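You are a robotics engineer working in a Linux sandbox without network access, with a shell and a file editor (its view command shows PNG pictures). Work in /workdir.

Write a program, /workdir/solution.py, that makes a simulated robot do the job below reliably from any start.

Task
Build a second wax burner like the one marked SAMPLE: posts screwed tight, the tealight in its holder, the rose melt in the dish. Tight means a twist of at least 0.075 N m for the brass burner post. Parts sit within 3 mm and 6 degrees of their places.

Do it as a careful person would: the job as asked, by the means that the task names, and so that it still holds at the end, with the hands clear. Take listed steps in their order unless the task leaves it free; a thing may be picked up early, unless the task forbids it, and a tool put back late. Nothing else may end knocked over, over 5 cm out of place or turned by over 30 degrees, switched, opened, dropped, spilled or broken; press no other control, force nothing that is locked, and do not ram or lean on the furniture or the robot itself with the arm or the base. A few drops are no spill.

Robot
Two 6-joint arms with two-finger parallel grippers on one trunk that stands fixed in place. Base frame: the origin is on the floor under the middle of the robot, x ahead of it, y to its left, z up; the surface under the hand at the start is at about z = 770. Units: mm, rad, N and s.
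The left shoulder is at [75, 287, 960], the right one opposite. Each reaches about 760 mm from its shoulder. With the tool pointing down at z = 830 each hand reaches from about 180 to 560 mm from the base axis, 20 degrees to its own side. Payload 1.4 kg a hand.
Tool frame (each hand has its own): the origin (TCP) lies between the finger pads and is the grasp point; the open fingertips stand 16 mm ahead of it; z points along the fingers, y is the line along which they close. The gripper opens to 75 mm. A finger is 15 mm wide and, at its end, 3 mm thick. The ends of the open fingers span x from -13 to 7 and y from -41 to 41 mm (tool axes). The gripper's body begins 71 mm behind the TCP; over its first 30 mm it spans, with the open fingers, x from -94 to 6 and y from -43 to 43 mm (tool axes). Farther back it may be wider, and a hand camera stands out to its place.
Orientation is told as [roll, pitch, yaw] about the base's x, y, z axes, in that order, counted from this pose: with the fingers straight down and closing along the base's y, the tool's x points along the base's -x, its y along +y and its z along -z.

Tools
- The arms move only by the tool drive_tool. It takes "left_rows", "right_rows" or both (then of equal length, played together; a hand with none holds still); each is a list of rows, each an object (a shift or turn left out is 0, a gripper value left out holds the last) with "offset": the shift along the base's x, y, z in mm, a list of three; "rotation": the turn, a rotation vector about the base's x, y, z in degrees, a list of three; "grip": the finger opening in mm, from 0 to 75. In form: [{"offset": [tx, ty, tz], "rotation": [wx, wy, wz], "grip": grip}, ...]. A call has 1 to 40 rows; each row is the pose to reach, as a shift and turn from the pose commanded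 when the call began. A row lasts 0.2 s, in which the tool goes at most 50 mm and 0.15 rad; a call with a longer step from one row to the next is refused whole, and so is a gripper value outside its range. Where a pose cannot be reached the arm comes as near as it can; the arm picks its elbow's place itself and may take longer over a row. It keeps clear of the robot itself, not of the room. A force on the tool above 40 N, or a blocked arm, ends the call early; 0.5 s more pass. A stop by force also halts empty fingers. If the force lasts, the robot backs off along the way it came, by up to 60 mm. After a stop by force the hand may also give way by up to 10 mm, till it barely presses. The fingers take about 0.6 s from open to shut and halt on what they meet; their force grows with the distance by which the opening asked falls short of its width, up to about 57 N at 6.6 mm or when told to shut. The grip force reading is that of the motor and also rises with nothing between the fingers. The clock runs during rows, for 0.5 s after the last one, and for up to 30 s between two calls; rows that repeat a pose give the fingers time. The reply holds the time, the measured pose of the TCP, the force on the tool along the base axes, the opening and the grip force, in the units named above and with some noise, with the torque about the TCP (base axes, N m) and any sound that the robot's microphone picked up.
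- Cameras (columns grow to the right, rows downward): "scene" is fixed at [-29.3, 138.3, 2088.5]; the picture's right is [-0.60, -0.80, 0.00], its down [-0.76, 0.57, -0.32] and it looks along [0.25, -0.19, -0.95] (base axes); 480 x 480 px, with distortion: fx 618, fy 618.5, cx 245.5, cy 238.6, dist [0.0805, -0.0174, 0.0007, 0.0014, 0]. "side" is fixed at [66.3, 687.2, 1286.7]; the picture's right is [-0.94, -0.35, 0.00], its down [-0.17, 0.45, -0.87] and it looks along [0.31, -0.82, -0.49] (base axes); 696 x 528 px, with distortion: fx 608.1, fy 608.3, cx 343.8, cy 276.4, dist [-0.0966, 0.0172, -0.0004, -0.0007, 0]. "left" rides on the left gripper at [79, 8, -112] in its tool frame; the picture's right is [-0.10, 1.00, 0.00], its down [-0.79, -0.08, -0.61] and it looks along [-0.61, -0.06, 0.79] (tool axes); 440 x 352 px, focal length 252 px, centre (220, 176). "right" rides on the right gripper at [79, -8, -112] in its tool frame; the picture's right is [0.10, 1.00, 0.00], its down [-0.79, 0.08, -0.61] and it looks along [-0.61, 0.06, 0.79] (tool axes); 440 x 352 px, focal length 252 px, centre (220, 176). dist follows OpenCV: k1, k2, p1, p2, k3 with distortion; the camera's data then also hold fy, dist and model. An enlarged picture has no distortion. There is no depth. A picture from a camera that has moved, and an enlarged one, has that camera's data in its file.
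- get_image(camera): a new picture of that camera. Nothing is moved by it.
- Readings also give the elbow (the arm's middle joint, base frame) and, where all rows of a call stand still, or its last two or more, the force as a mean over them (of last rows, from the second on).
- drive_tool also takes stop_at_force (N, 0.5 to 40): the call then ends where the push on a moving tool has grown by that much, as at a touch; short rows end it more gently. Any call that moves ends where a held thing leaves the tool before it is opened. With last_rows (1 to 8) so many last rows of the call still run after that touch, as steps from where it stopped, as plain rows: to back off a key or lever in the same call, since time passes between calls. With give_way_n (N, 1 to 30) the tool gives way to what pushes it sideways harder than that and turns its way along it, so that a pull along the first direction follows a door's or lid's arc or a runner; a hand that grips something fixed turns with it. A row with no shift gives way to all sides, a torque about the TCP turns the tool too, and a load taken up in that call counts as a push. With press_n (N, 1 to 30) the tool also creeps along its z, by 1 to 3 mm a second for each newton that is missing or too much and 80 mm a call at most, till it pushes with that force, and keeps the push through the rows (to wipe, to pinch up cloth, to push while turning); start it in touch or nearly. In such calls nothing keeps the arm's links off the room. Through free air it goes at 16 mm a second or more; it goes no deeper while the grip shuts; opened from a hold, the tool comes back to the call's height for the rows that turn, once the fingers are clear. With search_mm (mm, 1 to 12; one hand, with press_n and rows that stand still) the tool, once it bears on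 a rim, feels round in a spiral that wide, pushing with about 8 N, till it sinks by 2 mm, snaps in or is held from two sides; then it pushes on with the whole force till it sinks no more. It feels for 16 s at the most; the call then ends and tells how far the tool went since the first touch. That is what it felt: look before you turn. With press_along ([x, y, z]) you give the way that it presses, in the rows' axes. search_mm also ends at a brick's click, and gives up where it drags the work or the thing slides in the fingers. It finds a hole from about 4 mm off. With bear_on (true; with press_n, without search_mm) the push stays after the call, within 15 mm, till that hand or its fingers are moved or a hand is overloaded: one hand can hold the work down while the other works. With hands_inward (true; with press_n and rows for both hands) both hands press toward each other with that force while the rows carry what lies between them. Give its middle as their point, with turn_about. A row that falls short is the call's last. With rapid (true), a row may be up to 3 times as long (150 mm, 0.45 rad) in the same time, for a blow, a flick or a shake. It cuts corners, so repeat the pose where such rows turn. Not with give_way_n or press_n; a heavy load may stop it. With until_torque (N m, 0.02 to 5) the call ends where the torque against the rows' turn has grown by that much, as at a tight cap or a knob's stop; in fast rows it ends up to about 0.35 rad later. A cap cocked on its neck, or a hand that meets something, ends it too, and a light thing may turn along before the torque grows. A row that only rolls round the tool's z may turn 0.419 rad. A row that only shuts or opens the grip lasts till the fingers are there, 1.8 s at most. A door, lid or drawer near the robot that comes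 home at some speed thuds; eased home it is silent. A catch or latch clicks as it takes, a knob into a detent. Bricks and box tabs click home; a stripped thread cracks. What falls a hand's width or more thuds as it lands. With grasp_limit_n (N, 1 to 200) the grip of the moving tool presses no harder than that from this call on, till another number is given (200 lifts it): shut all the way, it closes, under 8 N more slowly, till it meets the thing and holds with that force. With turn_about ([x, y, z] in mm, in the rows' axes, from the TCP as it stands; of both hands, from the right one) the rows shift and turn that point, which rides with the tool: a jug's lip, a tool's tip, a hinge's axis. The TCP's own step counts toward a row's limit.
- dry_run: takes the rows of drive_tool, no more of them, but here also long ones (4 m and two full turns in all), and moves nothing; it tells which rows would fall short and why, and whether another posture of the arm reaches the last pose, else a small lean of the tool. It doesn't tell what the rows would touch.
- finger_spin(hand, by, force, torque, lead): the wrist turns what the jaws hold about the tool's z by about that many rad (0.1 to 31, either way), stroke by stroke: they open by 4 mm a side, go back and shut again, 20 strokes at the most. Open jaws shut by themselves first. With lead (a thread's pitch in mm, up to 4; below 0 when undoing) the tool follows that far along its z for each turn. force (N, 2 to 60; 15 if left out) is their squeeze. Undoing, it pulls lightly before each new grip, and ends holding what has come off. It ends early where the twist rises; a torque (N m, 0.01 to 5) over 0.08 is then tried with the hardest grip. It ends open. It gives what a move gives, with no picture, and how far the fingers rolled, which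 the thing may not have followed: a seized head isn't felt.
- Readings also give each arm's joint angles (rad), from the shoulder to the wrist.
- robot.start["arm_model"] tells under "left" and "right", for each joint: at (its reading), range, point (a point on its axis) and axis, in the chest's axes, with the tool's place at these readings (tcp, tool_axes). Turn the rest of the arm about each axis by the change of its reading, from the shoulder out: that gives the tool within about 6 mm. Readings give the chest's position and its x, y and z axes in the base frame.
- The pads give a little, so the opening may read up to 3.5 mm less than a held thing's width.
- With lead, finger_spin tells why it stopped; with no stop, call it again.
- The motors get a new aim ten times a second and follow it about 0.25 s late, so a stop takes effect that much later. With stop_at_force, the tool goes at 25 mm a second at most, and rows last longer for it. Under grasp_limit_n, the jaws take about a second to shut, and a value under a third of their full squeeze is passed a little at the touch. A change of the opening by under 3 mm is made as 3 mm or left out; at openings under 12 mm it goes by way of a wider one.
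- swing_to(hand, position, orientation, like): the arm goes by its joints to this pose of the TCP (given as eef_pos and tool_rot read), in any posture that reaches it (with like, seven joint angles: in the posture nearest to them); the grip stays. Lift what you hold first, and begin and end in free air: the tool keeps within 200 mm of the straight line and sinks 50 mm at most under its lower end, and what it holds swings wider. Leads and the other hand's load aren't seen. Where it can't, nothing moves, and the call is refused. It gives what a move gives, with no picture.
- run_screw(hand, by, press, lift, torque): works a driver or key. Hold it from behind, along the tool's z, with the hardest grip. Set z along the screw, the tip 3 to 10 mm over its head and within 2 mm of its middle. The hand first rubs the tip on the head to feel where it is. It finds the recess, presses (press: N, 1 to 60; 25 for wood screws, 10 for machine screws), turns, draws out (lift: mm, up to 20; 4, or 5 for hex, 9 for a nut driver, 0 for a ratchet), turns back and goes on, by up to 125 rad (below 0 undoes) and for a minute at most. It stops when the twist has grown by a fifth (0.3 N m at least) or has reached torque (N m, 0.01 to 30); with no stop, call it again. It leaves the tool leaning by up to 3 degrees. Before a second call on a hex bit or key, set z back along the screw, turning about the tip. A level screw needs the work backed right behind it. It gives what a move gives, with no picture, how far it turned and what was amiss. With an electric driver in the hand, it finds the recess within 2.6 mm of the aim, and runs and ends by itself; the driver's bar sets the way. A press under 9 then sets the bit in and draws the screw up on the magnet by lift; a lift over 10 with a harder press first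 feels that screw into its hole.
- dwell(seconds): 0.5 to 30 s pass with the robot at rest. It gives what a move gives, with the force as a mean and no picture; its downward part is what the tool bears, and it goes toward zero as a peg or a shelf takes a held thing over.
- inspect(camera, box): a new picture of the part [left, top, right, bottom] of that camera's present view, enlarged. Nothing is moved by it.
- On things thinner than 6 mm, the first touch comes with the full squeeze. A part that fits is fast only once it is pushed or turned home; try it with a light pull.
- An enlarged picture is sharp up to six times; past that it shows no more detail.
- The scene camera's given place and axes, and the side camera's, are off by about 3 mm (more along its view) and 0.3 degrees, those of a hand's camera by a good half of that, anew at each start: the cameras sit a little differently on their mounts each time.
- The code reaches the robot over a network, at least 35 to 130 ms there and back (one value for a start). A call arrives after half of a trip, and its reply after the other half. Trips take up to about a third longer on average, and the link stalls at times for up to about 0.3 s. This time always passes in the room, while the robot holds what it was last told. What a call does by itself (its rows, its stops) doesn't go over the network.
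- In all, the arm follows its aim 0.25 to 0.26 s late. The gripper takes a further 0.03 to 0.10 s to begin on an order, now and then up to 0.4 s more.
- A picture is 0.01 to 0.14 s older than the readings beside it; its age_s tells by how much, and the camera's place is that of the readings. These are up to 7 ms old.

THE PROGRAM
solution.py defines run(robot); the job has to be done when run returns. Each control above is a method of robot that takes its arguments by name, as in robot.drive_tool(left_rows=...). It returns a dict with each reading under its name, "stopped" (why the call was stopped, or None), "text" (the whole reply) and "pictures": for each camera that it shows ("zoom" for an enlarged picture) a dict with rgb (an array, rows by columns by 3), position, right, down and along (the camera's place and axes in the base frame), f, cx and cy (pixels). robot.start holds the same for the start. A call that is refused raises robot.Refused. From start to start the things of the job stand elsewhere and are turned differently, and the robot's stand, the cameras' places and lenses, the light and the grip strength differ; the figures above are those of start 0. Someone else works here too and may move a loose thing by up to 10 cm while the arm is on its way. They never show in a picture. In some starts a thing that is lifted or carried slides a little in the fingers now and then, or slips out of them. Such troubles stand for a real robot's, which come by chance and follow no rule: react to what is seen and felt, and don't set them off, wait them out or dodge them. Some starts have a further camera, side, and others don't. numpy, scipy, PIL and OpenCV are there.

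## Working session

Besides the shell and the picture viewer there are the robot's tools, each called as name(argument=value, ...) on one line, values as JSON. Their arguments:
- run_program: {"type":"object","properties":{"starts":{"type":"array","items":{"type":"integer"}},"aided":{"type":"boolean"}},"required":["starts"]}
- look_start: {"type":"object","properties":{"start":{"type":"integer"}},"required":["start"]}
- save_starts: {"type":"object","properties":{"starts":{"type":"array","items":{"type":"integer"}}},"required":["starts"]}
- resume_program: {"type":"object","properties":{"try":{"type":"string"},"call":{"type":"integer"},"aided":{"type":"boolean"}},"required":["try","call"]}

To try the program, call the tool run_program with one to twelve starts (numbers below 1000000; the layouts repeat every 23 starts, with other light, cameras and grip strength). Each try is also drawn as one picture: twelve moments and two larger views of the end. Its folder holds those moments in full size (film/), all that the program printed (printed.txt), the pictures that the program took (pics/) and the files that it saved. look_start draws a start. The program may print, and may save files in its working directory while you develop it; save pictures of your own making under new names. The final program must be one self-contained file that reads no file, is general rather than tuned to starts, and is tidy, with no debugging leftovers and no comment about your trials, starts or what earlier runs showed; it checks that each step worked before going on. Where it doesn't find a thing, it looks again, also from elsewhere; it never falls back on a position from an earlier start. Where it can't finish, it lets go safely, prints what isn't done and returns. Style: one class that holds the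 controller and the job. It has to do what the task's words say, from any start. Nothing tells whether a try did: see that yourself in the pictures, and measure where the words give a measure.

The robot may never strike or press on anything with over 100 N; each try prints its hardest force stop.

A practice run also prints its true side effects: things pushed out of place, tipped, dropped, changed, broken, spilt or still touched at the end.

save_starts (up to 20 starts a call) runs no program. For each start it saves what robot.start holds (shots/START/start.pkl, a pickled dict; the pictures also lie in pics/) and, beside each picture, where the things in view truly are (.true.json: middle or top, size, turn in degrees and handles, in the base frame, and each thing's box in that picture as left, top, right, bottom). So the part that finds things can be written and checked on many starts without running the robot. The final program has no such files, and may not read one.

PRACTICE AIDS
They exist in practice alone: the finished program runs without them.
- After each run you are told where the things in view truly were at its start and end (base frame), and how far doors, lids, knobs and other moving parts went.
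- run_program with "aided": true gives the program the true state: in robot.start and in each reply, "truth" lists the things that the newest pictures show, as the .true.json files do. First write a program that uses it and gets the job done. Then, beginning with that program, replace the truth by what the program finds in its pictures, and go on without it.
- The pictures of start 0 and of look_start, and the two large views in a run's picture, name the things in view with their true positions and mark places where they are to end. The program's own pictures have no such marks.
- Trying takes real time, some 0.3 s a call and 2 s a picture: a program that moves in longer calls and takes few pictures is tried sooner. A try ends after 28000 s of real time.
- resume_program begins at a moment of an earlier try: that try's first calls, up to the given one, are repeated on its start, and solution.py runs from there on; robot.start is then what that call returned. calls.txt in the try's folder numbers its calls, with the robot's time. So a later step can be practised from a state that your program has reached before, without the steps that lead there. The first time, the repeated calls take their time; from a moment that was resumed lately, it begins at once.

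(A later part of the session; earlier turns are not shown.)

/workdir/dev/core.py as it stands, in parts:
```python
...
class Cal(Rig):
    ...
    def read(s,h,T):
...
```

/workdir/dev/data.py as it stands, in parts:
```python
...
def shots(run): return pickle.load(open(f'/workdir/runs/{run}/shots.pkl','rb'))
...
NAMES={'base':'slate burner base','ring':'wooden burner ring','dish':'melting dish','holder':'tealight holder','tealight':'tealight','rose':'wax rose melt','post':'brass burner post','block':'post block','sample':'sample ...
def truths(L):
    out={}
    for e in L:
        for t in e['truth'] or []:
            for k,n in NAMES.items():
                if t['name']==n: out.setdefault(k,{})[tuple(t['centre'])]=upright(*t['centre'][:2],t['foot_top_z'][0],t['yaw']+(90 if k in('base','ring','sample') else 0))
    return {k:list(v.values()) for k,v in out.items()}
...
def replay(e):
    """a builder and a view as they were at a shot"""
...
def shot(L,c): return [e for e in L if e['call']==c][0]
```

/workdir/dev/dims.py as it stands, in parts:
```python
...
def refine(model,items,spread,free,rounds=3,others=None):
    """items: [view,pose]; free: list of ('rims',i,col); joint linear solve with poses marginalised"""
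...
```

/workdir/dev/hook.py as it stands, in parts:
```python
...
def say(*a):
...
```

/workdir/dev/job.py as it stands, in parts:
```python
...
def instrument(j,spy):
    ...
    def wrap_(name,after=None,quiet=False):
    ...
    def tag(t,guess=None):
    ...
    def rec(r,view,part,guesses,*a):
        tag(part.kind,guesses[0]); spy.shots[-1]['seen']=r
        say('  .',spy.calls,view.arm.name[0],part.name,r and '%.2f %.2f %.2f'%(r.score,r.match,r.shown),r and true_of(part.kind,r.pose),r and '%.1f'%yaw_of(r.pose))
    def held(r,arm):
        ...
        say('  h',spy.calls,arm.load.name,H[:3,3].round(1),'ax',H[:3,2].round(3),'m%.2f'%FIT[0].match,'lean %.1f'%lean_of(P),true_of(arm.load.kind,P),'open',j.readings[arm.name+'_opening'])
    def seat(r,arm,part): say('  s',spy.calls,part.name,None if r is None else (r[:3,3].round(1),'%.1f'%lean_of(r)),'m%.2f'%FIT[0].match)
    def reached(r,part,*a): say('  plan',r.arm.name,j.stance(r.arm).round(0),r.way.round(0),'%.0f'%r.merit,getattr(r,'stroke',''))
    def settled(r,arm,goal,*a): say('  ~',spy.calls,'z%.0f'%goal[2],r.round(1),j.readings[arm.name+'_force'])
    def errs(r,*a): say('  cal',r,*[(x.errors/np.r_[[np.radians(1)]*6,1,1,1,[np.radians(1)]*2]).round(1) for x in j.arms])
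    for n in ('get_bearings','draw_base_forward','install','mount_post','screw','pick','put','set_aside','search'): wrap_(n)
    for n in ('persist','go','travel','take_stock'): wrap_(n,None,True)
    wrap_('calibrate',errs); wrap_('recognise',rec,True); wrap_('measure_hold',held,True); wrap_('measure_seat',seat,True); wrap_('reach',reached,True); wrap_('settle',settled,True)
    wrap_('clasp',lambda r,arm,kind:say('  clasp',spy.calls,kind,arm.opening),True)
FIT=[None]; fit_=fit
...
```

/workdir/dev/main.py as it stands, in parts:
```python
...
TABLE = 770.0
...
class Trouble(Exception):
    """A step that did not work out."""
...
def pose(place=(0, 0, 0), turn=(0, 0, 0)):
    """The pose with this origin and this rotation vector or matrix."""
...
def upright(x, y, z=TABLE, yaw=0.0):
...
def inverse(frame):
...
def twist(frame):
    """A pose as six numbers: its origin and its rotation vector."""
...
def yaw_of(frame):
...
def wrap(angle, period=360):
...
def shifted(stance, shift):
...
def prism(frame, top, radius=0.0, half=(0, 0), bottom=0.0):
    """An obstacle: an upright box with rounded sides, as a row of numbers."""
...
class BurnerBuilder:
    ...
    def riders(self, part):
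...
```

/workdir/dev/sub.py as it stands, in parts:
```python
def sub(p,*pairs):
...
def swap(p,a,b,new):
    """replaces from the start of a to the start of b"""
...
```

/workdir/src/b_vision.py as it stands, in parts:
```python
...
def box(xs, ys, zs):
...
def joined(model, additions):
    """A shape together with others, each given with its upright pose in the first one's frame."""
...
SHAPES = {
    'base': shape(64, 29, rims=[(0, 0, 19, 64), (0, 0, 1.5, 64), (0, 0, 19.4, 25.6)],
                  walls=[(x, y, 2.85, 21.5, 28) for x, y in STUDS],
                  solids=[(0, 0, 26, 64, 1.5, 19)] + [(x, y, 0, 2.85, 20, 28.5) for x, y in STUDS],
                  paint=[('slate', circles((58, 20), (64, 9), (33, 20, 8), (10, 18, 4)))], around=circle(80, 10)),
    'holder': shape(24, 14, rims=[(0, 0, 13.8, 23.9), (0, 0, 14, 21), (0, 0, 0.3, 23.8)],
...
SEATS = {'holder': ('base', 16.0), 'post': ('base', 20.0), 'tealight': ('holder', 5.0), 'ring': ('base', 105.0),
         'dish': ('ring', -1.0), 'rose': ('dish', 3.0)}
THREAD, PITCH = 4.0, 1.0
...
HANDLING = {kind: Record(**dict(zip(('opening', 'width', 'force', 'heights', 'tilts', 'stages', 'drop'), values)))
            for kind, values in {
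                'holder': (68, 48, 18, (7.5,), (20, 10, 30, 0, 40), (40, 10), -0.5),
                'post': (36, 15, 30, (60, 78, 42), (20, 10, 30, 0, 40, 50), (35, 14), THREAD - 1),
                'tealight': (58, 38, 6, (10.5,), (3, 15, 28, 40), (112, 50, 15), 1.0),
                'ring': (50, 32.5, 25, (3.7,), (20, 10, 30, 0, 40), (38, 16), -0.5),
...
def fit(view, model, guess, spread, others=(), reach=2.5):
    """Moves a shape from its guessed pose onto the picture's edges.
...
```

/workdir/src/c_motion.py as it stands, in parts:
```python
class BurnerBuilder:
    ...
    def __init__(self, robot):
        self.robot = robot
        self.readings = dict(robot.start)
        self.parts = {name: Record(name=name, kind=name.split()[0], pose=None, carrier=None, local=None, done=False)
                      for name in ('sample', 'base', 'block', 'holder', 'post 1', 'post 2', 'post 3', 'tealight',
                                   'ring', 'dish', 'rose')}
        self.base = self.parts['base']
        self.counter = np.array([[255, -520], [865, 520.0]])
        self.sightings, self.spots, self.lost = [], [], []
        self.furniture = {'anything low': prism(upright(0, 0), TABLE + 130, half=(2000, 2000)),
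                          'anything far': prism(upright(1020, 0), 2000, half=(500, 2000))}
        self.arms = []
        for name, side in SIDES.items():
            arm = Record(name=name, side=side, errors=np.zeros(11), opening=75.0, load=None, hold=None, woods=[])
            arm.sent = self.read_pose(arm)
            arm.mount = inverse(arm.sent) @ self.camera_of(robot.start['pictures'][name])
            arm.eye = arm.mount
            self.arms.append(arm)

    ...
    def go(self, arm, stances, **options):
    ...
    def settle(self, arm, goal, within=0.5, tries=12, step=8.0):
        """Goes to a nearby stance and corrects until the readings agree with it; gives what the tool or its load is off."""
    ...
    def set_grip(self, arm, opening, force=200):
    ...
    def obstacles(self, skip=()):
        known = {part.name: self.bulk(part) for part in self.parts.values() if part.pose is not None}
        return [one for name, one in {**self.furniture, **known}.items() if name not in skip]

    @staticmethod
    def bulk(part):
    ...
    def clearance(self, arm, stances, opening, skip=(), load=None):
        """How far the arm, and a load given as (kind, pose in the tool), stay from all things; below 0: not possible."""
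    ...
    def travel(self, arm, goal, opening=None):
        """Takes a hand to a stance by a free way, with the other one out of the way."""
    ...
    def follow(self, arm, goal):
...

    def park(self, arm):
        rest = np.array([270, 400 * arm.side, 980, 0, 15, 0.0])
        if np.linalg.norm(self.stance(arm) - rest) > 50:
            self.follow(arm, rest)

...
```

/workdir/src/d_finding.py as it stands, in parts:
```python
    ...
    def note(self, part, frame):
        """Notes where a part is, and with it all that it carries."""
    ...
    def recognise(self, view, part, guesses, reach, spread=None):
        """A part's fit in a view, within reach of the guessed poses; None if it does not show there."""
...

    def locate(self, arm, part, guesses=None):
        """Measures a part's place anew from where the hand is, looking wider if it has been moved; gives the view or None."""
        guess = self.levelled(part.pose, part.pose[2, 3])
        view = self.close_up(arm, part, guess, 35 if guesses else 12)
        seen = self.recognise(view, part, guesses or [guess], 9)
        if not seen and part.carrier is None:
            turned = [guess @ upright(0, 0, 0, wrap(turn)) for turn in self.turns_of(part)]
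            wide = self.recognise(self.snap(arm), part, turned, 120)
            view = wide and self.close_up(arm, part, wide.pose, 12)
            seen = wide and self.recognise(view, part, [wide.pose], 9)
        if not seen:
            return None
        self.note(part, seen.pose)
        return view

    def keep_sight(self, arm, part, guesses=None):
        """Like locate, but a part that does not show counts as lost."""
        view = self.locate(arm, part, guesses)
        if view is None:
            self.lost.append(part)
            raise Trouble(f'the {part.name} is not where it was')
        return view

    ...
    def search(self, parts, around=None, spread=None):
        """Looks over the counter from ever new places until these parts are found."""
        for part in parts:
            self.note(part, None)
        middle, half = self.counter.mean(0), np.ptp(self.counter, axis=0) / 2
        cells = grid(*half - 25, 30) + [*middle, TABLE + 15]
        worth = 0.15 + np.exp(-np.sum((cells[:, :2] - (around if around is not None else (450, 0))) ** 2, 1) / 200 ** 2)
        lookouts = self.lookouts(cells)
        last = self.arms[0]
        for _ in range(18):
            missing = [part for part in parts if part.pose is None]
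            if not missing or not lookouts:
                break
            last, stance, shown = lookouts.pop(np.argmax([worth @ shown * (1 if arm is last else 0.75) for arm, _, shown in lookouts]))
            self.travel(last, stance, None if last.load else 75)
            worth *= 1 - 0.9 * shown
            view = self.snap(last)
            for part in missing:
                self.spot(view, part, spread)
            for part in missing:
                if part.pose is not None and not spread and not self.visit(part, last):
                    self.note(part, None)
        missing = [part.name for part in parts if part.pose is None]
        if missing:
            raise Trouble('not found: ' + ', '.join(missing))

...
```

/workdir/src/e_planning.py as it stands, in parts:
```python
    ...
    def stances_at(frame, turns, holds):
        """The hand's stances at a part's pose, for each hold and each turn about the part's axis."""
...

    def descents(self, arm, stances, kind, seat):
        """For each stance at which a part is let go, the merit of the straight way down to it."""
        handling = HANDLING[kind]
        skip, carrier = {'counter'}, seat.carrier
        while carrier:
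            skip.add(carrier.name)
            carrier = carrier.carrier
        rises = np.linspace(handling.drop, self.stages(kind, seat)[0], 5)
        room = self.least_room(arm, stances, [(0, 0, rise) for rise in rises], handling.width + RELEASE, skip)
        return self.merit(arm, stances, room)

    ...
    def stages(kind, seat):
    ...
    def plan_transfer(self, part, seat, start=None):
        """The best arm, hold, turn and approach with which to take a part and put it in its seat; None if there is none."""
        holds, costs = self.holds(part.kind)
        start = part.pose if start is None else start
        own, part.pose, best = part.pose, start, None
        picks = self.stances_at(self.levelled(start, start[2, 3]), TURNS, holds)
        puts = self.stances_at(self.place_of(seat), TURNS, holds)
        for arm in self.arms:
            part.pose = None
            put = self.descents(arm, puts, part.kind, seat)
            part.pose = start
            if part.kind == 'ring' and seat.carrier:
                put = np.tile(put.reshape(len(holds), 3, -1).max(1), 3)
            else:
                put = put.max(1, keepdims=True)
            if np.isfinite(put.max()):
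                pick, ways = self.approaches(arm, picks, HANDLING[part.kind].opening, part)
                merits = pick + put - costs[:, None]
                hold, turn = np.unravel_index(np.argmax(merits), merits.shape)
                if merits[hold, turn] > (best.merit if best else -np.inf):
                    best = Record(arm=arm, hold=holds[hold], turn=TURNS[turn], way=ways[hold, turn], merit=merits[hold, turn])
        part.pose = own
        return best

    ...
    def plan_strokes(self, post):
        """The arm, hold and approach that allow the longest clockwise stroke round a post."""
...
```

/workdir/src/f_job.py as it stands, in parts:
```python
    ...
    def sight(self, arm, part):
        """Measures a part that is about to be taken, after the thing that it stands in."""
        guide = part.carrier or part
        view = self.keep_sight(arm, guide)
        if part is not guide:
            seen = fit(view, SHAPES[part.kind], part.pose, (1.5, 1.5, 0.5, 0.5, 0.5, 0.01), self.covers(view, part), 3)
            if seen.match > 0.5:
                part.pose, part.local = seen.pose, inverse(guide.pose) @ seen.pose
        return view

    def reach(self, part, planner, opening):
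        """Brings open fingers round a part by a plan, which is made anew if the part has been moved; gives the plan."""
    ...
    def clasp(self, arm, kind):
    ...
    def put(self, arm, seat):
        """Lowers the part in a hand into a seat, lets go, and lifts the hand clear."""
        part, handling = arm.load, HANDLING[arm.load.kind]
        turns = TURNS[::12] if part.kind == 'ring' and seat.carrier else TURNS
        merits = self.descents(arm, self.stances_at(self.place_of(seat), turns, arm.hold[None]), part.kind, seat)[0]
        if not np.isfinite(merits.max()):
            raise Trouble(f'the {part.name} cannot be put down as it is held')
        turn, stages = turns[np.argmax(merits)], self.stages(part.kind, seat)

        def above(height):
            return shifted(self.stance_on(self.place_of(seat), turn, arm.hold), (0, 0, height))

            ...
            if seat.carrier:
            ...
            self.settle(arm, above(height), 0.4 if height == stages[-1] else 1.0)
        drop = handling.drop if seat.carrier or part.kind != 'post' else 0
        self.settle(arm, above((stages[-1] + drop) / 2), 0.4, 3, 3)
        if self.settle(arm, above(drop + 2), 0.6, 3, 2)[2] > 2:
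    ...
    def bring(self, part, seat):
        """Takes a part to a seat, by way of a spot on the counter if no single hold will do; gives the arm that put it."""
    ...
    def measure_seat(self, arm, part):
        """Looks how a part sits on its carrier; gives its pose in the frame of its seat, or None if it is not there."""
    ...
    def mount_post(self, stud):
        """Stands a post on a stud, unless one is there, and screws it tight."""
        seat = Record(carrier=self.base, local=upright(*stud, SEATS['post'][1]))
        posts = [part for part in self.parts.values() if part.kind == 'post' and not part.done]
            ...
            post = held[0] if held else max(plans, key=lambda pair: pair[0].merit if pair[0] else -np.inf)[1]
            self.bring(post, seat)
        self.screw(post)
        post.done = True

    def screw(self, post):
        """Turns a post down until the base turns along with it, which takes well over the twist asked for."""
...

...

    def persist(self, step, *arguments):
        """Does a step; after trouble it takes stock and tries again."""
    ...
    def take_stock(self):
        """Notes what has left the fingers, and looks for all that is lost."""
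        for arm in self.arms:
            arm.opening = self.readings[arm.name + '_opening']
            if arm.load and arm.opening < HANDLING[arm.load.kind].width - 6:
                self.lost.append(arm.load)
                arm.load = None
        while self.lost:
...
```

View /workdir/dev/t.png

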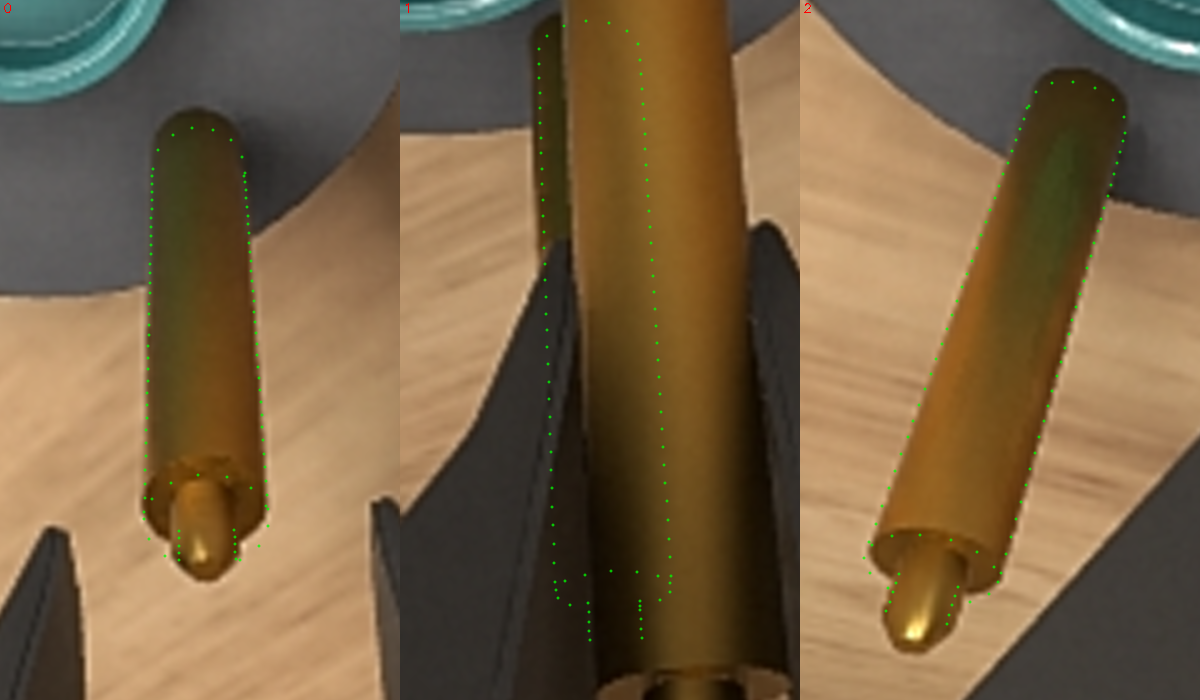

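```bash
cd /workdir/dev && cat > t.py <<'EOF'
from dims import *
L=shots('021_start22')
for c in (221,267,424,442,472):
    print(c,[(t['centre'],t['size'],t['foot_top_z']) for t in shot(L,c)['truth'] if t['name'] in(NAMES['post'],NAMES['base'])])
for run in ('021_start22','020_start22','017_start22'):
  for e in shots(run):
    if e['tag']=='block' and e.get('seen'):
        j,v=replay(e); b=j.parts['block']; R=j.riders(b)
        s=fit(v,SHAPES['block'],e['seen'].pose,(4,4,3,1,1,2),[(SHAPES['post'],e['seen'].pose@q.local) for q in R]); out=[]
        for q in R:
            P=s.pose@q.local; f=fit(v,SHAPES['post'],P,(.3,.3,3,1,1,.01),[(SHAPES['block'],s.pose)],4); out.append((twist(inverse(P)@f.pose)[:3].round(1).tolist(),round(float(f.match),2)))
        print(e['call'],'%.2f %.1f'%(s.match,s.pose[2,3]),out)
EOF
python3 t.py
```

```text
221 [([363.0, 47.0, 784.0], [128.0, 128.0, 29.0], [770.0, 799.0]), ([446.0, 268.0, 848.0], [16.0, 16.0, 96.0], [800.0, 896.0]), ([447.0, 213.0, 824.0], [16.0, 16.0, 96.0], [776.0, 872.0]), ([450.0, 158.0, 824.0], [16.0, 16.0, 96.0], [776.0, 872.0])]
267 [([364.0, 47.0, 784.0], [128.0, 128.0, 29.0], [770.0, 799.0]), ([409.0, 57.0, 842.0], [16.0, 16.0, 96.0], [794.0, 890.0]), ([447.0, 213.0, 824.0], [16.0, 16.0, 96.0], [776.0, 872.0]), ([450.0, 158.0, 824.0], [16.0, 16.0, 96.0], [776.0, 872.0])]
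424 [([364.0, 72.0, 784.0], [128.0, 128.0, 29.0], [770.0, 799.0]), ([409.0, 66.0, 838.0], [16.0, 16.0, 96.0], [790.0, 886.0]), ([447.0, 213.0, 824.0], [16.0, 16.0, 96.0], [776.0, 872.0]), ([450.0, 158.0, 824.0], [16.0, 16.0, 96.0], [776.0, 872.0])]
442 [([364.0, 72.0, 784.0], [128.0, 128.0, 29.0], [770.0, 799.0]), ([409.0, 66.0, 838.0], [16.0, 16.0, 96.0], [790.0, 886.0]), ([348.0, 117.0, 874.0], [16.0, 16.0, 96.0], [826.0, 922.0]), ([449.0, 159.0, 824.0], [16.0, 16.0, 96.0], [776.0, 872.0])]
472 [([364.0, 72.0, 784.0], [128.0, 128.0, 29.0], [770.0, 799.0]), ([409.0, 66.0, 838.0], [16.0, 16.0, 96.0], [790.0, 886.0]), ([346.0, 115.0, 842.0], [16.0, 16.0, 96.0], [794.0, 890.0]), ([449.0, 159.0, 824.0], [16.0, 16.0, 96.0], [776.0, 872.0])]
52 0.94 769.5 [([-0.0, -0.0, 0.2], 0.87), ([0.0, -0.1, -0.1], 0.83), ([0.0, -0.1, -0.1], 0.84)]
60 0.85 769.5 [([0.0, -0.1, 0.0], 0.81), ([0.1, -0.1, -0.3], 0.78), ([-0.1, -0.1, -0.5], 0.67)]
212 0.86 769.1 [([-0.0, -0.1, -0.2], 0.82), ([0.0, -0.1, -0.2], 0.73), ([-0.0, -0.1, -0.3], 0.83)]
215 0.86 768.8 [([-0.1, -0.1, 0.2], 0.79), ([0.1, -0.2, 0.0], 0.8), ([0.1, -0.1, -0.2], 0.86)]
426 0.83 768.9 [([0.0, -0.1, -0.1], 0.82), ([0.0, -0.1, -0.1], 0.81)]
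429 0.96 768.8 [([-0.0, -0.1, 0.1], 0.78), ([-0.1, -0.0, 0.0], 0.83)]
52 0.92 769.4 [([0.0, -0.1, 0.2], 0.85), ([0.0, -0.1, -0.0], 0.78), ([0.0, -0.1, 0.0], 0.85)]
60 0.83 769.4 [([0.1, -0.1, -0.1], 0.73), ([-0.1, -0.1, -0.2], 0.8), ([-0.1, -0.1, -0.3], 0.71)]
49 0.08 768.6 [([0.0, 0.2, 1.1], 0.31), ([0.0, 0.0, -1.3], 0.57), ([-0.0, -0.3, -0.6], 0.63)]
```

```bash
cd /workdir/dev && cat > t.py <<'EOF'
from dims import *
L=shots('021_start22'); items=[]
for c in (419,421,424,466,469,472,478):
    j,v=replay(shot(L,c)); items.append([v,shot(L,c)['seen'].pose,[(SHAPES['post'],j.parts['post 2'].pose@upright(0,0,4))] if c>430 else []])
m=joined(SHAPES['base'],[(SHAPES['post'],j.parts['post 3'].local),(SHAPES['holder'],j.parts['holder'].local)])
print(m.rims,m.walls)
refine(m,items,(5,5,5,.5,.5,2),[('rims',0,2),('rims',1,2),('rims',2,2),('rims',4,2),('rims',[5,6,7],2),('rims',0,3),('rims',1,3)],8)
for it in items: print(fit(it[0],m,it[1],(5,5,5,.5,.5,2),it[2]).pose[2,3])
EOF
python3 t.py
```

```text
[(0, 0, 19, 64), (0, 0, 1.5, 64), (0, 0, 19.4, 25.6), (np.float64(48.328564994550504), np.float64(0.5845485472226031), np.float64(104.5), 7.5), (np.float64(48.328564994550504), np.float64(0.5845485472226031), np.float64(20.3), 7.5), (np.float64(0.3283474411760494), np.float64(0.5042265743747656), np.float64(29.8), 23.9), (np.float64(0.3283474411760494), np.float64(0.5042265743747656), np.float64(30.0), 21), (np.float64(0.3283474411760494), np.float64(0.5042265743747656), np.float64(16.3), 23.8)] [(np.float64(46.0), np.float64(0.0), 2.85, 21.5, 28), (np.float64(-22.99999999999999), np.float64(39.83716857408418), 2.85, 21.5, 28), (np.float64(-23.00000000000002), np.float64(-39.83716857408417), 2.85, 21.5, 28), (np.float64(48.328564994550504), np.float64(0.5845485472226031), 7.5, np.float64(22.0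), np.float64(103.0)), (np.float64(48.328564994550504), np.float64(0.5845485472226031), 3.3, np.float64(106.0), np.float64(111.0))]
match 0.803 [19.3   1.75 19.69 20.16 30.13 64.06 64.02]
match 0.807 [19.68  2.1  20.07 19.8  30.52 64.09 64.07]
match 0.823 [19.94  2.45 20.28 19.   30.76 64.1  64.08]
match 0.827 [20.03  2.72 20.36 18.26 30.87 64.1  64.08]
match 0.836 [20.04  2.99 20.39 18.26 30.89 64.11 64.11]
match 0.838 [20.06  3.13 20.43 18.26 30.91 64.11 64.11]
match 0.835 [20.06  3.22 20.43 18.26 30.93 64.11 64.12]
match 0.838 [20.07  3.3  20.44 18.26 30.93 64.1  64.13]
768.8624662951431
769.5146555217074
769.0973414618207
768.5037901860202
768.8527482384794
768.9526404747609
768.8479642933113
```

```bash
cd /workdir/dev && sed -i "s/j.parts\['post 3'\].local)/upright(46,0,20))/; s/^print(m.rims,m.walls)//; s/,8)$/,5)/" t.py && python3 t.py
```

```text
match 0.807 [18.89  1.66 19.15 19.9  29.63 64.04 64.02]
match 0.806 [18.82  1.71 19.01 19.79 29.54 64.06 64.06]
match 0.809 [18.75  1.78 18.92 19.75 29.48 64.08 64.09]
match 0.805 [18.71  1.82 18.87 19.71 29.45 64.09 64.11]
match 0.809 [18.7   1.86 18.84 19.7  29.45 64.1  64.12]
770.4917627038866
770.800257056244
770.1895867145265
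770.097894460682
770.2698934356139
770.3563006923723
770.3020522281123
```

```bash
cd /workdir/dev && python3 - <<'EOF'
from sub import *
sub('c_motion.py',('''        self.furniture = {'anything low': prism(upright(0, 0), TABLE + 130, half=(2000, 2000)),
                          'anything far': prism(upright(1020, 0), 2000, half=(500, 2000))}
''','''        self.furniture = {'anything far': prism(upright(1020, 0), 2000, half=(500, 2000))}
'''),
('''        known = {part.name: self.bulk(part) for part in self.parts.values() if part.pose is not None}
''','''        known = {part.name: self.bulk(part) for part in self.parts.values() if part.pose is not None}
        if len(known) + sum(bool(arm.load) for arm in self.arms) < len(self.parts):
            known['anything unseen'] = prism(upright(0, 0), TABLE + 130, half=(2000, 2000))
'''),
('''    def park(self, arm):
''','''    def withdraw(self, arm):
        """Lifts a hand above all that may stand on the counter."""
        stance = self.stance(arm)
        if stance[2] < 950:
            goals = np.array([[stance[0] - back, stance[1], 975, *stance[3:]] for back in range(0, 251, 50)]
                             + [[320, stance[1], 975, 0, 20, 0], [320, 200 * arm.side, 975, 0, 20, 0]])
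            self.follow(arm, goals[np.argmax(self.clearance(arm, goals, arm.opening) > 15)])

    def park(self, arm):
'''))
sub('d_finding.py',('''        for part in parts:
            self.note(part, None)
''','''        for arm in self.arms:
            self.withdraw(arm)
        for part in parts:
            self.note(part, None)
'''),
('''        for arm in self.arms:
            stances = box((250,''','''        for arm in [arm for arm in self.arms if not arm.load]:
            stances = box((250,'''),
("self.travel(last, stance, None if last.load else 75)","self.travel(last, stance, 75)"),
('''    def locate(self, arm, part, guesses=None):''','''    def locate(self, arm, part, guesses=None, spread=None):'''),
("seen = self.recognise(view, part, guesses or [guess], 9)","seen = self.recognise(view, part, guesses or [guess], 9, spread)"),
("def keep_sight(self, arm, part, guesses=None):","def keep_sight(self, arm, part, *hints):"),
("view = self.locate(arm, part, guesses)","view = self.locate(arm, part, *hints)"))
sub('e_planning.py',('''    def descents(self, arm, stances, kind, seat):
        """For each stance at which a part is let go, the merit of the straight way down to it."""
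        handling = HANDLING[kind]
        skip, carrier = {'counter'}, seat.carrier
''','''    def descents(self, arm, stances, part, seat):
        """For each stance at which a part is let go, the merit of the straight way down to it."""
        handling = HANDLING[part.kind]
        skip, carrier = {'counter', part.name}, seat.carrier
'''),
("self.stages(kind, seat)[0], 5)","self.stages(part.kind, seat)[0], 5)"),
('''            part.pose = None
            put = self.descents(arm, puts, part.kind, seat)
            part.pose = start
''','''            put = self.descents(arm, puts, part, seat)
'''))
sub('f_job.py',("arm.hold[None]), part.kind, seat)[0]","arm.hold[None]), part, seat)[0]"),
("        if part is not guide:\n","        if guide.kind == 'block':\n"),
("            self.bring(post, seat)\n        self.screw(post)","            self.bring(post, seat)\n        self.screw(post, stud)"),
("seat = Record(carrier=self.base, local=upright(*stud, SEATS['post'][1]))","seat = Record(carrier=self.base, local=upright(*stud, SEATS['post'][1] + THREAD))"),
("        drop = handling.drop if seat.carrier or part.kind != 'post' else 0\n","        drop = handling.drop\n"))
sub('b_vision.py',("(35, 14), THREAD - 1)","(31, 10), -1.0)"))
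swap('f_job.py','    def screw(self','    def persist','''    def measure_thread(self, arm, post, stud):
        """How far a post still stands above the base."""
        off = self.measure_seat(arm, post)
        if off is None:
            self.lost.append(post)
            raise Trouble(f'{post.name} does not stand on its stud')
        left = post.local[2, 3] + off[2, 3] - SEATS['post'][1]
        post.local = upright(*stud, SEATS['post'][1] + np.clip(left, 0, THREAD + 2))
        self.note(self.base, self.base.pose)
        return left

    def screw(self, post, stud):
        """Turns a post down until the base turns along with it, which takes well over the twist asked for."""
        opening = HANDLING['post'].opening
        plan = self.reach(post, lambda: self.plan_strokes(post), opening)
        arm, heading = plan.arm, yaw_of(post.pose) + plan.turn

        def arc(start, end):
            turns = np.linspace(-start, -end, int(abs(end - start) / 10) + 2)
            return self.stances_at(upright(*post.pose[:3, 3], heading), turns, plan.hold[None])[0]

        def stroke(watched):
            """One clockwise stroke; tells whether the base went along."""
            marks, before = np.linspace(0, plan.stroke, int(plan.stroke / 36) + 2 if watched else 2), yaw_of(self.base.pose)
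            for start, end in zip(marks, marks[1:]):
                self.go(arm, arc(start, end)[1:], turn=8, in_touch=True)
                if watched:
                    guesses = [post.pose @ upright(0, 0, 0, -turn) @ inverse(post.local) for turn in range(0, 41, 8)]
                    self.keep_sight(arm, self.base, guesses, (4, 4, 3, 1.5, 1.5, 2))
                    if wrap(before - yaw_of(self.base.pose)) > 14:
                        return True
            return False

        for _ in range(int(360 * (THREAD / PITCH + 3) / plan.stroke)):
            left = self.measure_thread(arm, post, stud)
            self.settle(arm, arc(0, 0)[0], 0.9)
            self.clasp(arm, 'post')
            try:
                tight = stroke(left < 1.3)
            finally:
                self.set_grip(arm, opening)
            if tight:
                self.go(arm, [shifted(self.stance(arm), (0, 0, 30))], step=8)
                if self.measure_thread(arm, post, stud) > 1.3:
                    raise Trouble(f'{post.name} is tight before it is down')
                post.local = upright(*stud, SEATS['post'][1])
                return
            self.go(arm, arc(plan.stroke, 0), turn=8)
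        raise Trouble(f'{post.name} does not get tight')

''')
s=open('job.py').read()
s=s.replace("say('  .',spy.calls,view.arm.name[0],part.name,","say('  .',spy.calls,view.arm.name[0],part.name,'Mz',j.readings[view.arm.name+'_wrist_torque'][2],")
s=s.replace("def seat(r,arm,part): say(","def seat(r,arm,part): tag('seat '+part.name); say(")
s=s.replace("    wrap_('clasp'","    wrap_('measure_thread',lambda r,*a:say('  left %.1f'%r),True)\n    wrap_('clasp'")
s=s.replace("def seat(r,arm,part): tag('seat '+part.name); say(","def seat(r,arm,part): spy.shots[-1]['seat']=(part.name,FIT[0].pose); (part.kind!='post' or r is None) and say(")
open('job.py','w').write(s)
EOF
./mk job; cat > /workdir/dev/brief <<'EOF'
#!/bin/bash
# brief log of runs
for r in "$@"; do echo "== $r"; /workdir/dev/lg /workdir/runs/$r | sed 's/array//g' | grep -v -E '^ *([.~] |clasp|h |cal )|get_bearings|calibrate|^ File|^ *[~^]+ *$|^ try:|^ (self|return|raise)' | awk '/^ left/{printf "%s ",$2; l=1; next} {if(l)print ""; l=0; print}' | cut -c1-170; done
EOF
chmod +x brief
```

```text
1572 solution.py
```

run_program(starts=[22,3], aided=true)

```text
start 22: the program ran to its end; ended at 320 s after 193 calls; force stops 0; side effects: burner holder is still touched; picture: runs/022_start22/film.png
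truly, at the start (base frame, mm): slate burner base middle [409.0, 25.0, 784.0], turned -89.0 degrees; tealight holder middle [330.0, -137.0, 777.0], turned 51.0 degrees; tealight middle [302.0, -26.0, 778.0], turned -57.0 degrees; wooden burner ring middle [407.0, -271.0, 776.0], turned -110.0 degrees; melting dish middle [465.0, -132.0, 782.0], turned 86.0 degrees; wax rose melt middle [364.0, 219.0, 787.0], turned -137.0 degrees; brass burner post middle [447.0, 268.0, 824.0], turned -88.0 degrees; brass burner post middle [448.0, 213.0, 824.0], turned -88.0 degrees; brass burner post middle [450.0, 158.0, 824.0], turned -88.0 degrees; post block middle [448.0, 213.0, 781.0], turned -88.0 degrees; small candle box middle [618.0, 90.0, 1147.0], turned -92.0 degrees; small candle box middle [628.0, 370.0, 1147.0], turned -90.0 degrees; sample wax burner middle [632.0, -180.0, 846.0], turned -90.0 degrees
truly, at the end (base frame, mm): slate burner base middle [363.0, 47.0, 784.0], turned -77.0 degrees; tealight holder middle [365.0, 47.0, 837.0], turned 74.0 degrees; tealight middle [313.0, 300.0, 778.0], turned 3.0 degrees; wooden burner ring middle [407.0, -271.0, 776.0], turned -110.0 degrees; melting dish middle [465.0, -132.0, 782.0], turned 86.0 degrees; wax rose melt middle [364.0, 219.0, 787.0], turned -137.0 degrees; brass burner post middle [447.0, 268.0, 824.0], turned -88.0 degrees; brass burner post middle [448.0, 213.0, 824.0], turned -88.0 degrees; brass burner post middle [450.0, 158.0, 824.0], turned -88.0 degrees; post block middle [448.0, 213.0, 781.0], turned -88.0 degrees; measuring jug middle [414.0, -533.0, 830.0], turned 70.0 degrees; sample wax burner middle [632.0, -180.0, 846.0], turned -90.0 degrees; six-petal silicone mould middle [628.0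, -350.0, 1119.0], turned 90.0 degrees; top hutch drawer middle [427.0, -250.0, 604.0], slid to 0.0 (shut 0.0, open 368.0); small candle box middle [618.0, 90.0, 1147.0], turned -92.0 degrees; small candle box middle [628.0, 190.0, 1147.0], turned -95.0 degrees
truly, parts that move: top hutch drawer slides from 0 (shut) to 368 (open) mm: 0 at the start, 0 to 0 on the way, 0 at the end; left hutch door turns from 0 (shut) to 108 (open) degrees: 0 at the start, 0 to 0 on the way, 0 at the end; middle hutch drawer slides from 0 (shut) to 368 (open) mm: 0 at the start, 0 to 0 on the way, 0 at the end

start 3: the program ran to its end; ended at 742 s after 523 calls; force stops 0; side effects: none; picture: runs/022_start3/film.png
truly, at the start (base frame, mm): slate burner base middle [405.0, 9.0, 784.0], turned 179.0 degrees; tealight holder middle [547.0, 82.0, 777.0], turned 133.0 degrees; tealight middle [339.0, -244.0, 778.0], turned 130.0 degrees; wooden burner ring middle [462.0, -147.0, 776.0], turned -90.0 degrees; melting dish middle [336.0, 205.0, 782.0], turned 60.0 degrees; wax rose melt middle [472.0, 370.0, 787.0], turned -90.0 degrees; brass burner post middle [446.0, 248.0, 824.0], turned -88.0 degrees; brass burner post middle [449.0, 193.0, 824.0], turned -88.0 degrees; brass burner post middle [451.0, 138.0, 824.0], turned -88.0 degrees; post block middle [449.0, 193.0, 781.0], turned -88.0 degrees; small candle box middle [618.0, 280.0, 1147.0], turned -85.0 degrees; small candle box middle [628.0, 190.0, 1147.0], turned -95.0 degrees; small candle box middle [618.0, 90.0, 1147.0], turned -92.0 degrees; small candle box middle [628.0, 370.0, 1147.0], turned -90.0 degrees; sample wax burner middle [632.0, -180.0, 846.0], turned -90.0 degrees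; top hutch drawer middle [427.0, -250.0, 604.0], slid to 0.0 (shut 0.0, open 368.0)
truly, at the end (base frame, mm): slate burner base middle [360.0, 24.0, 784.0], turned -175.0 degrees; tealight holder middle [360.0, 24.0, 793.0], turned 87.0 degrees; tealight middle [339.0, -244.0, 778.0], turned 130.0 degrees; wooden burner ring middle [462.0, -147.0, 776.0], turned -90.0 degrees; melting dish middle [336.0, 205.0, 782.0], turned 60.0 degrees; wax rose melt middle [472.0, 370.0, 787.0], turned -90.0 degrees; brass burner post middle [404.0, 113.0, 778.0], turned -127.0 degrees; brass burner post middle [448.0, 193.0, 824.0], turned -87.0 degrees; brass burner post middle [451.0, 138.0, 824.0], turned -87.0 degrees; post block middle [448.0, 193.0, 781.0], turned -87.0 degrees; measuring jug middle [414.0, -533.0, 830.0], turned 70.0 degrees; small candle box middle [618.0, 280.0, 1147.0], turned -85.0 degrees; small candle box middle [628.0, 370.0, 1147.0], turned -90.0 degrees; small candle box middle [628.0, 190.0, 1147.0], turned -95.0 degrees; small candle box middle [618.0, 90.0, 1147.0], turned -92.0 degrees; top hutch drawer middle [427.0, -250.0, 604.0], slid to 0.0 (shut 0.0, open 368.0)
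truly, parts that move: top hutch drawer slides from 0 (shut) to 368 (open) mm: 0 at the start, 0 to 0 on the way, 0 at the end; left hutch door turns from 0 (shut) to 108 (open) degrees: 0 at the start, 0 to 0 on the way, 0 at the end
```

```bash
cd /workdir && dev/lg runs/022_start22 | sed 's/array//g' | tail -n +62 | grep -v '^ File\|~~' | cut -c1-200 | head -44; echo; dev/lg runs/022_start3 | sed 's/array//g' | awk '/mount_post/,0' | cut -c1-200 | head -48
```

```text
 ~ 107 z797 [-1. -0.3 -1.1] [3.3, -0.3, -2.1]
 ~ 108 z796 [-0. -0.3 -0.5] [0.9, -1, -0.8]
 ~ 112 z798 [-1.1 0.5 0.3] [-4.4, -1.2, -0.1]
 . 116 l base Mz 0.03 0.81 0.81 0.93 [-0.6 -1.1 0.2] 1.3
 ~ 117 z827 [ 0. -0.1 1.7] [0.4, -0.1, 1.4]
 . 118 l base Mz 0.01 0.80 0.80 0.85 [-0.6 -1. 0.1] 1.1
 ~ 120 z808 [ 0.2 -0.5 -0.8] [0, 0.2, 0.4]
 plan left [382. 65. 807. -39. 30. 0.] [ 0. 0. 48.] 47 
 clasp 121 stud 4.9
 ~ 124 z807 [-0.2 0.5 -0. ] [2.9, 0, -0.1]
 . 127 l base Mz -0.02 0.80 0.80 0.69 [ 0.3 -0.4 0.6] 11.4
127 202s calibrate 
 . 130 l base Mz 0.01 0.90 0.90 1.00 [0.6 0.2 1.1] 12.9
 . 132 l base Mz -0.02 0.78 0.78 1.00 [ 0.3 -0.1 -0.1] 12.7
 . 134 l base Mz 0.03 0.73 0.73 1.00 [ 1.6 2. -0.5] 13.2
 . 136 l base Mz 0.02 0.78 0.78 1.00 [1.8 1.6 0.8] 12.9
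 . 138 l base Mz 0.0 0.77 0.77 1.00 [ 1.8 1.5 -0.1] 13.2
 . 140 l base Mz -0.08 0.80 0.80 1.00 [0.9 0.6 0.3] 13.1
 . 142 l base Mz 0.01 0.73 0.73 1.00 [ 0.7 -1. -0.2] 13.0
 . 144 l base Mz 0.01 0.85 0.85 0.90 [2.2 0.5 0.8] 13.1
 . 147 r base Mz 0.03 0.81 0.81 1.00 [-0.5 0.3 0.8] 12.9
 . 149 r base Mz -0.06 0.79 0.79 0.90 [ 0.7 -1.5 0.6] 12.5
 . 151 r base Mz -0.03 0.84 0.84 0.91 [ 1.1 -1.2 0.8] 13.0
 . 153 r base Mz 0.01 0.78 0.78 1.00 [1.2 0.5 0.5] 13.1
 . 155 r base Mz -0.04 0.72 0.72 0.89 [ 2.4 -1. 0.9] 12.8
 . 157 r base Mz -0.01 0.67 0.67 1.00 [ 1. -0.1 0.4] 13.2
 . 159 r base Mz -0.02 0.75 0.75 1.00 [1.2 0.1 0.1] 13.0
 . 161 r base Mz -0.04 0.71 0.71 1.00 [ 1.1 -0. 0. ] 12.7
 cal True [ 0. 0.5 1.1 0.1 0.7 0.6 5. -2.7 0.5 -0.2 -1.2] [-0.4 0.6 0.6 -1. 1.2 -1.2 -1.3 -1.2 0.6 0.1 -1. ]
161 271s install holder
161 271s pick holder seat:base
 . 165 l holder Mz 0.0 0.81 0.81 1.00 [0.8 0.4 0.4] -0.0
 ~ 169 z812 [ 0.3 -0.3 -1. ] [-2.3, 3.5, -0.9]
 . 170 l holder Mz -0.02 0.81 0.81 1.00 [1.9 0.8 0.4] 0.0
 ~ 173 z793 [-0.3 0.3 -1. ] [-1.3, 1, 0.3]
 plan left [ 330. -134. 792. -60. 20. -0.] [ 0. 0. 48.] 32 
 clasp 174 holder 47.3
 ~ 176 z801 [ 0.6 -0.8 0.9] [0.1, 1, -0.3]
177 !!! measure_hold Trouble(the holder does not show in the fingers)
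177 302s install holder
177 302s put left seat:base
 ~ 179 z849 [-0.5 0.3 0.2] [-2.5, 2.1, -0.1]
 . 180 l base Mz 0.0 0.85 0.85 0.66 [1.7 1.3 1.4] 13.2
181 !!! measure_hold Trouble(the holder does not show in the fingers)

192 303s mount_post 
192 303s pick post 3 seat:base
 . 195 l block Mz -0.03 0.77 0.77 0.88 [-1.1 0.5 -0.8] 92.2
 ~ 199 z869 [0.9 0.2 1.1] [-0.4, 0.1, -0.3]
 . 200 l block Mz -0.01 0.76 0.76 0.99 [-1.5 0.7 -0.4] 92.4
 ~ 212 z837 [ 0.3 0.6 -1.6] [-0.3, -0.3, -0.6]
 plan left [446. 249. 835. -7. 30. -0.] [ 0. 0. 80.] 30 
 clasp 213 post 14.0
 ~ 215 z860 [-0.6 0.6 0.4] [-0.2, -0.3, -1.5]
 h 216 post 3 [29.6 -0.3 54.3] ax [-0.5 0. -0.86] m0.85 lean 0.1 [ 1.3 0. -1.7] open 14.0
216 340s put left seat:base
 ~ 218 z888 [-0. 0.4 0.1] [-1.7, 2.4, -1.2]
 . 219 l base Mz -0.02 0.87 0.87 0.60 [1. 1.8 1.1] 35.4
 h 220 post 3 [30.3 -0.3 55.8] ax [-0.49 0.01 -0.87] m0.80 lean 0.2 [ 1.7 0.1 -0.9] open 14.0
 ~ 227 z889 [ 0.3 -0.3 0.6] [0.4, -1.1, -1.3]
 ~ 231 z868 [-0.3 0.5 -0.7] [1, -1.5, -1.5]
 . 232 l base Mz -0.04 0.83 0.83 0.69 [1.5 2.8 1.3] 38.6
 h 233 post 3 [30.2 -0.3 56. ] ax [-0.49 0.01 -0.87] m0.79 lean 0.2 [ 2.4 1. -1.2] open 14.0
 ~ 235 z868 [ 0.2 -0. -0.5] [1, -1.4, -0.6]
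 ~ 238 z863 [-0.1 0.8 -1. ] [-0.8, 0.6, -1.4]
 ~ 241 z859 [ 0.5 -0.5 1.8] [0.3, -1.1, 3.2]
 ~ 245 z861 [-1. 0.7 -3.3] [1.5, -0.7, 0.9]
246 379s screw post 3 
 . 249 l base Mz -0.02 0.57 0.57 0.93 [ 2.3 -0.2 -0.4] 34.9
 ~ 251 z888 [-0. 0.1 -1.4] [6.1, -5, 0.3]
 . 252 l base Mz -0.02 0.47 0.47 0.64 [3.4 1.5 1.4] 36.0
 ~ 254 z871 [-0.3 -0.1 -0.3] [-1.4, 1.5, 0.3]
 plan left [400. 52. 870. 26. 12. 0.] [ 0. 0. 48.] 34 140
 . 255 l base Mz 0.01 0.46 0.46 0.66 [3.5 1.5 1.4] 35.9
 s 255 post 3 None m0.05
255 !!! measure_thread Trouble(post 3 does not stand on its stud)
255 397s search 
 . 260 l post 3 Mz 0.0 0.74 1.00 0.30 [ 284.7 -406.1 -6. ] -0.0
 . 261 l post 3 Mz 0.0 None None None
 . 264 l post 3 Mz 0.02 0.86 0.99 0.35 [ 244.7 -490.7 -6.1] -0.0
 . 265 l post 3 Mz 0.02 0.63 0.63 0.46 [ 20.2 -30.2 -5.8] -0.0
 . 268 l post 3 Mz -0.02 None None None
 . 269 l post 3 Mz -0.02 None None None
 . 272 l post 3 Mz 0.03 None None None
 . 273 l post 3 Mz 0.03 None None None
 . 276 l post 3 Mz -0.01 None None None
 . 277 l post 3 Mz -0.01 None None None
 . 280 l post 3 Mz 0.04 0.64 0.64 0.40 [ 17.8 -19.8 -6.8] -0.0
 . 281 l post 3 Mz 0.04 0.60 0.60 0.47 [ 21.6 -24.3 -5.6] -0.0
 . 284 l post 3 Mz -0.02 None None None
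 . 285 l post 3 Mz -0.02 None None None
 . 288 l post 3 Mz 0.0 None None None
 . 289 l post 3 Mz 0.0 0.51 0.90 0.23 [ 223.1 -419.3 -6. ] -0.0
```

```bash
cd /workdir/dev && T=holder python3 peek.py 022_start22 170 177 181; cp t.png t2.png; T=post python3 peek.py 022_start3 216 219 220 232 233 249 | cut -c1-200; python3 -c "
import cv2,numpy as np
a=cv2.imread('t2.png');b=cv2.imread('t.png');cv2.imwrite('t.png',np.vstack([a,b]))"
```

```text
170 [('t holder', [330.0, -137.0, 777.0])]
177 [('t holder', [331.0, -138.0, 790.0])]
181 [('t holder', [365.0, 46.0, 837.0])]
216 [('ner post', [446.0, 249.0, 848.0]), ('ner post', [447.0, 193.0, 824.0]), ('ner post', [451.0, 138.0, 824.0]), ('st block', [447.0, 193.0, 781.0])]
219 [('ner post', [397.0, 54.0, 873.0]), ('ner post', [447.0, 193.0, 824.0]), ('ner post', [451.0, 138.0, 824.0]), ('st block', [447.0, 193.0, 781.0])]
220 [('ner post', [397.0, 54.0, 873.0]), ('ner post', [447.0, 193.0, 824.0]), ('ner post', [451.0, 138.0, 824.0]), ('st block', [447.0, 193.0, 781.0])]
232 [('ner post', [396.0, 52.0, 853.0]), ('ner post', [447.0, 193.0, 824.0]), ('ner post', [451.0, 138.0, 824.0]), ('st block', [447.0, 193.0, 781.0])]
233 [('ner post', [396.0, 52.0, 853.0]), ('ner post', [447.0, 193.0, 824.0]), ('ner post', [451.0, 138.0, 824.0]), ('st block', [447.0, 193.0, 781.0])]
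249 [('ner post', [404.0, 113.0, 778.0]), ('ner post', [448.0, 193.0, 824.0]), ('ner post', [451.0, 138.0, 824.0]), ('st block', [448.0, 193.0, 781.0])]
```

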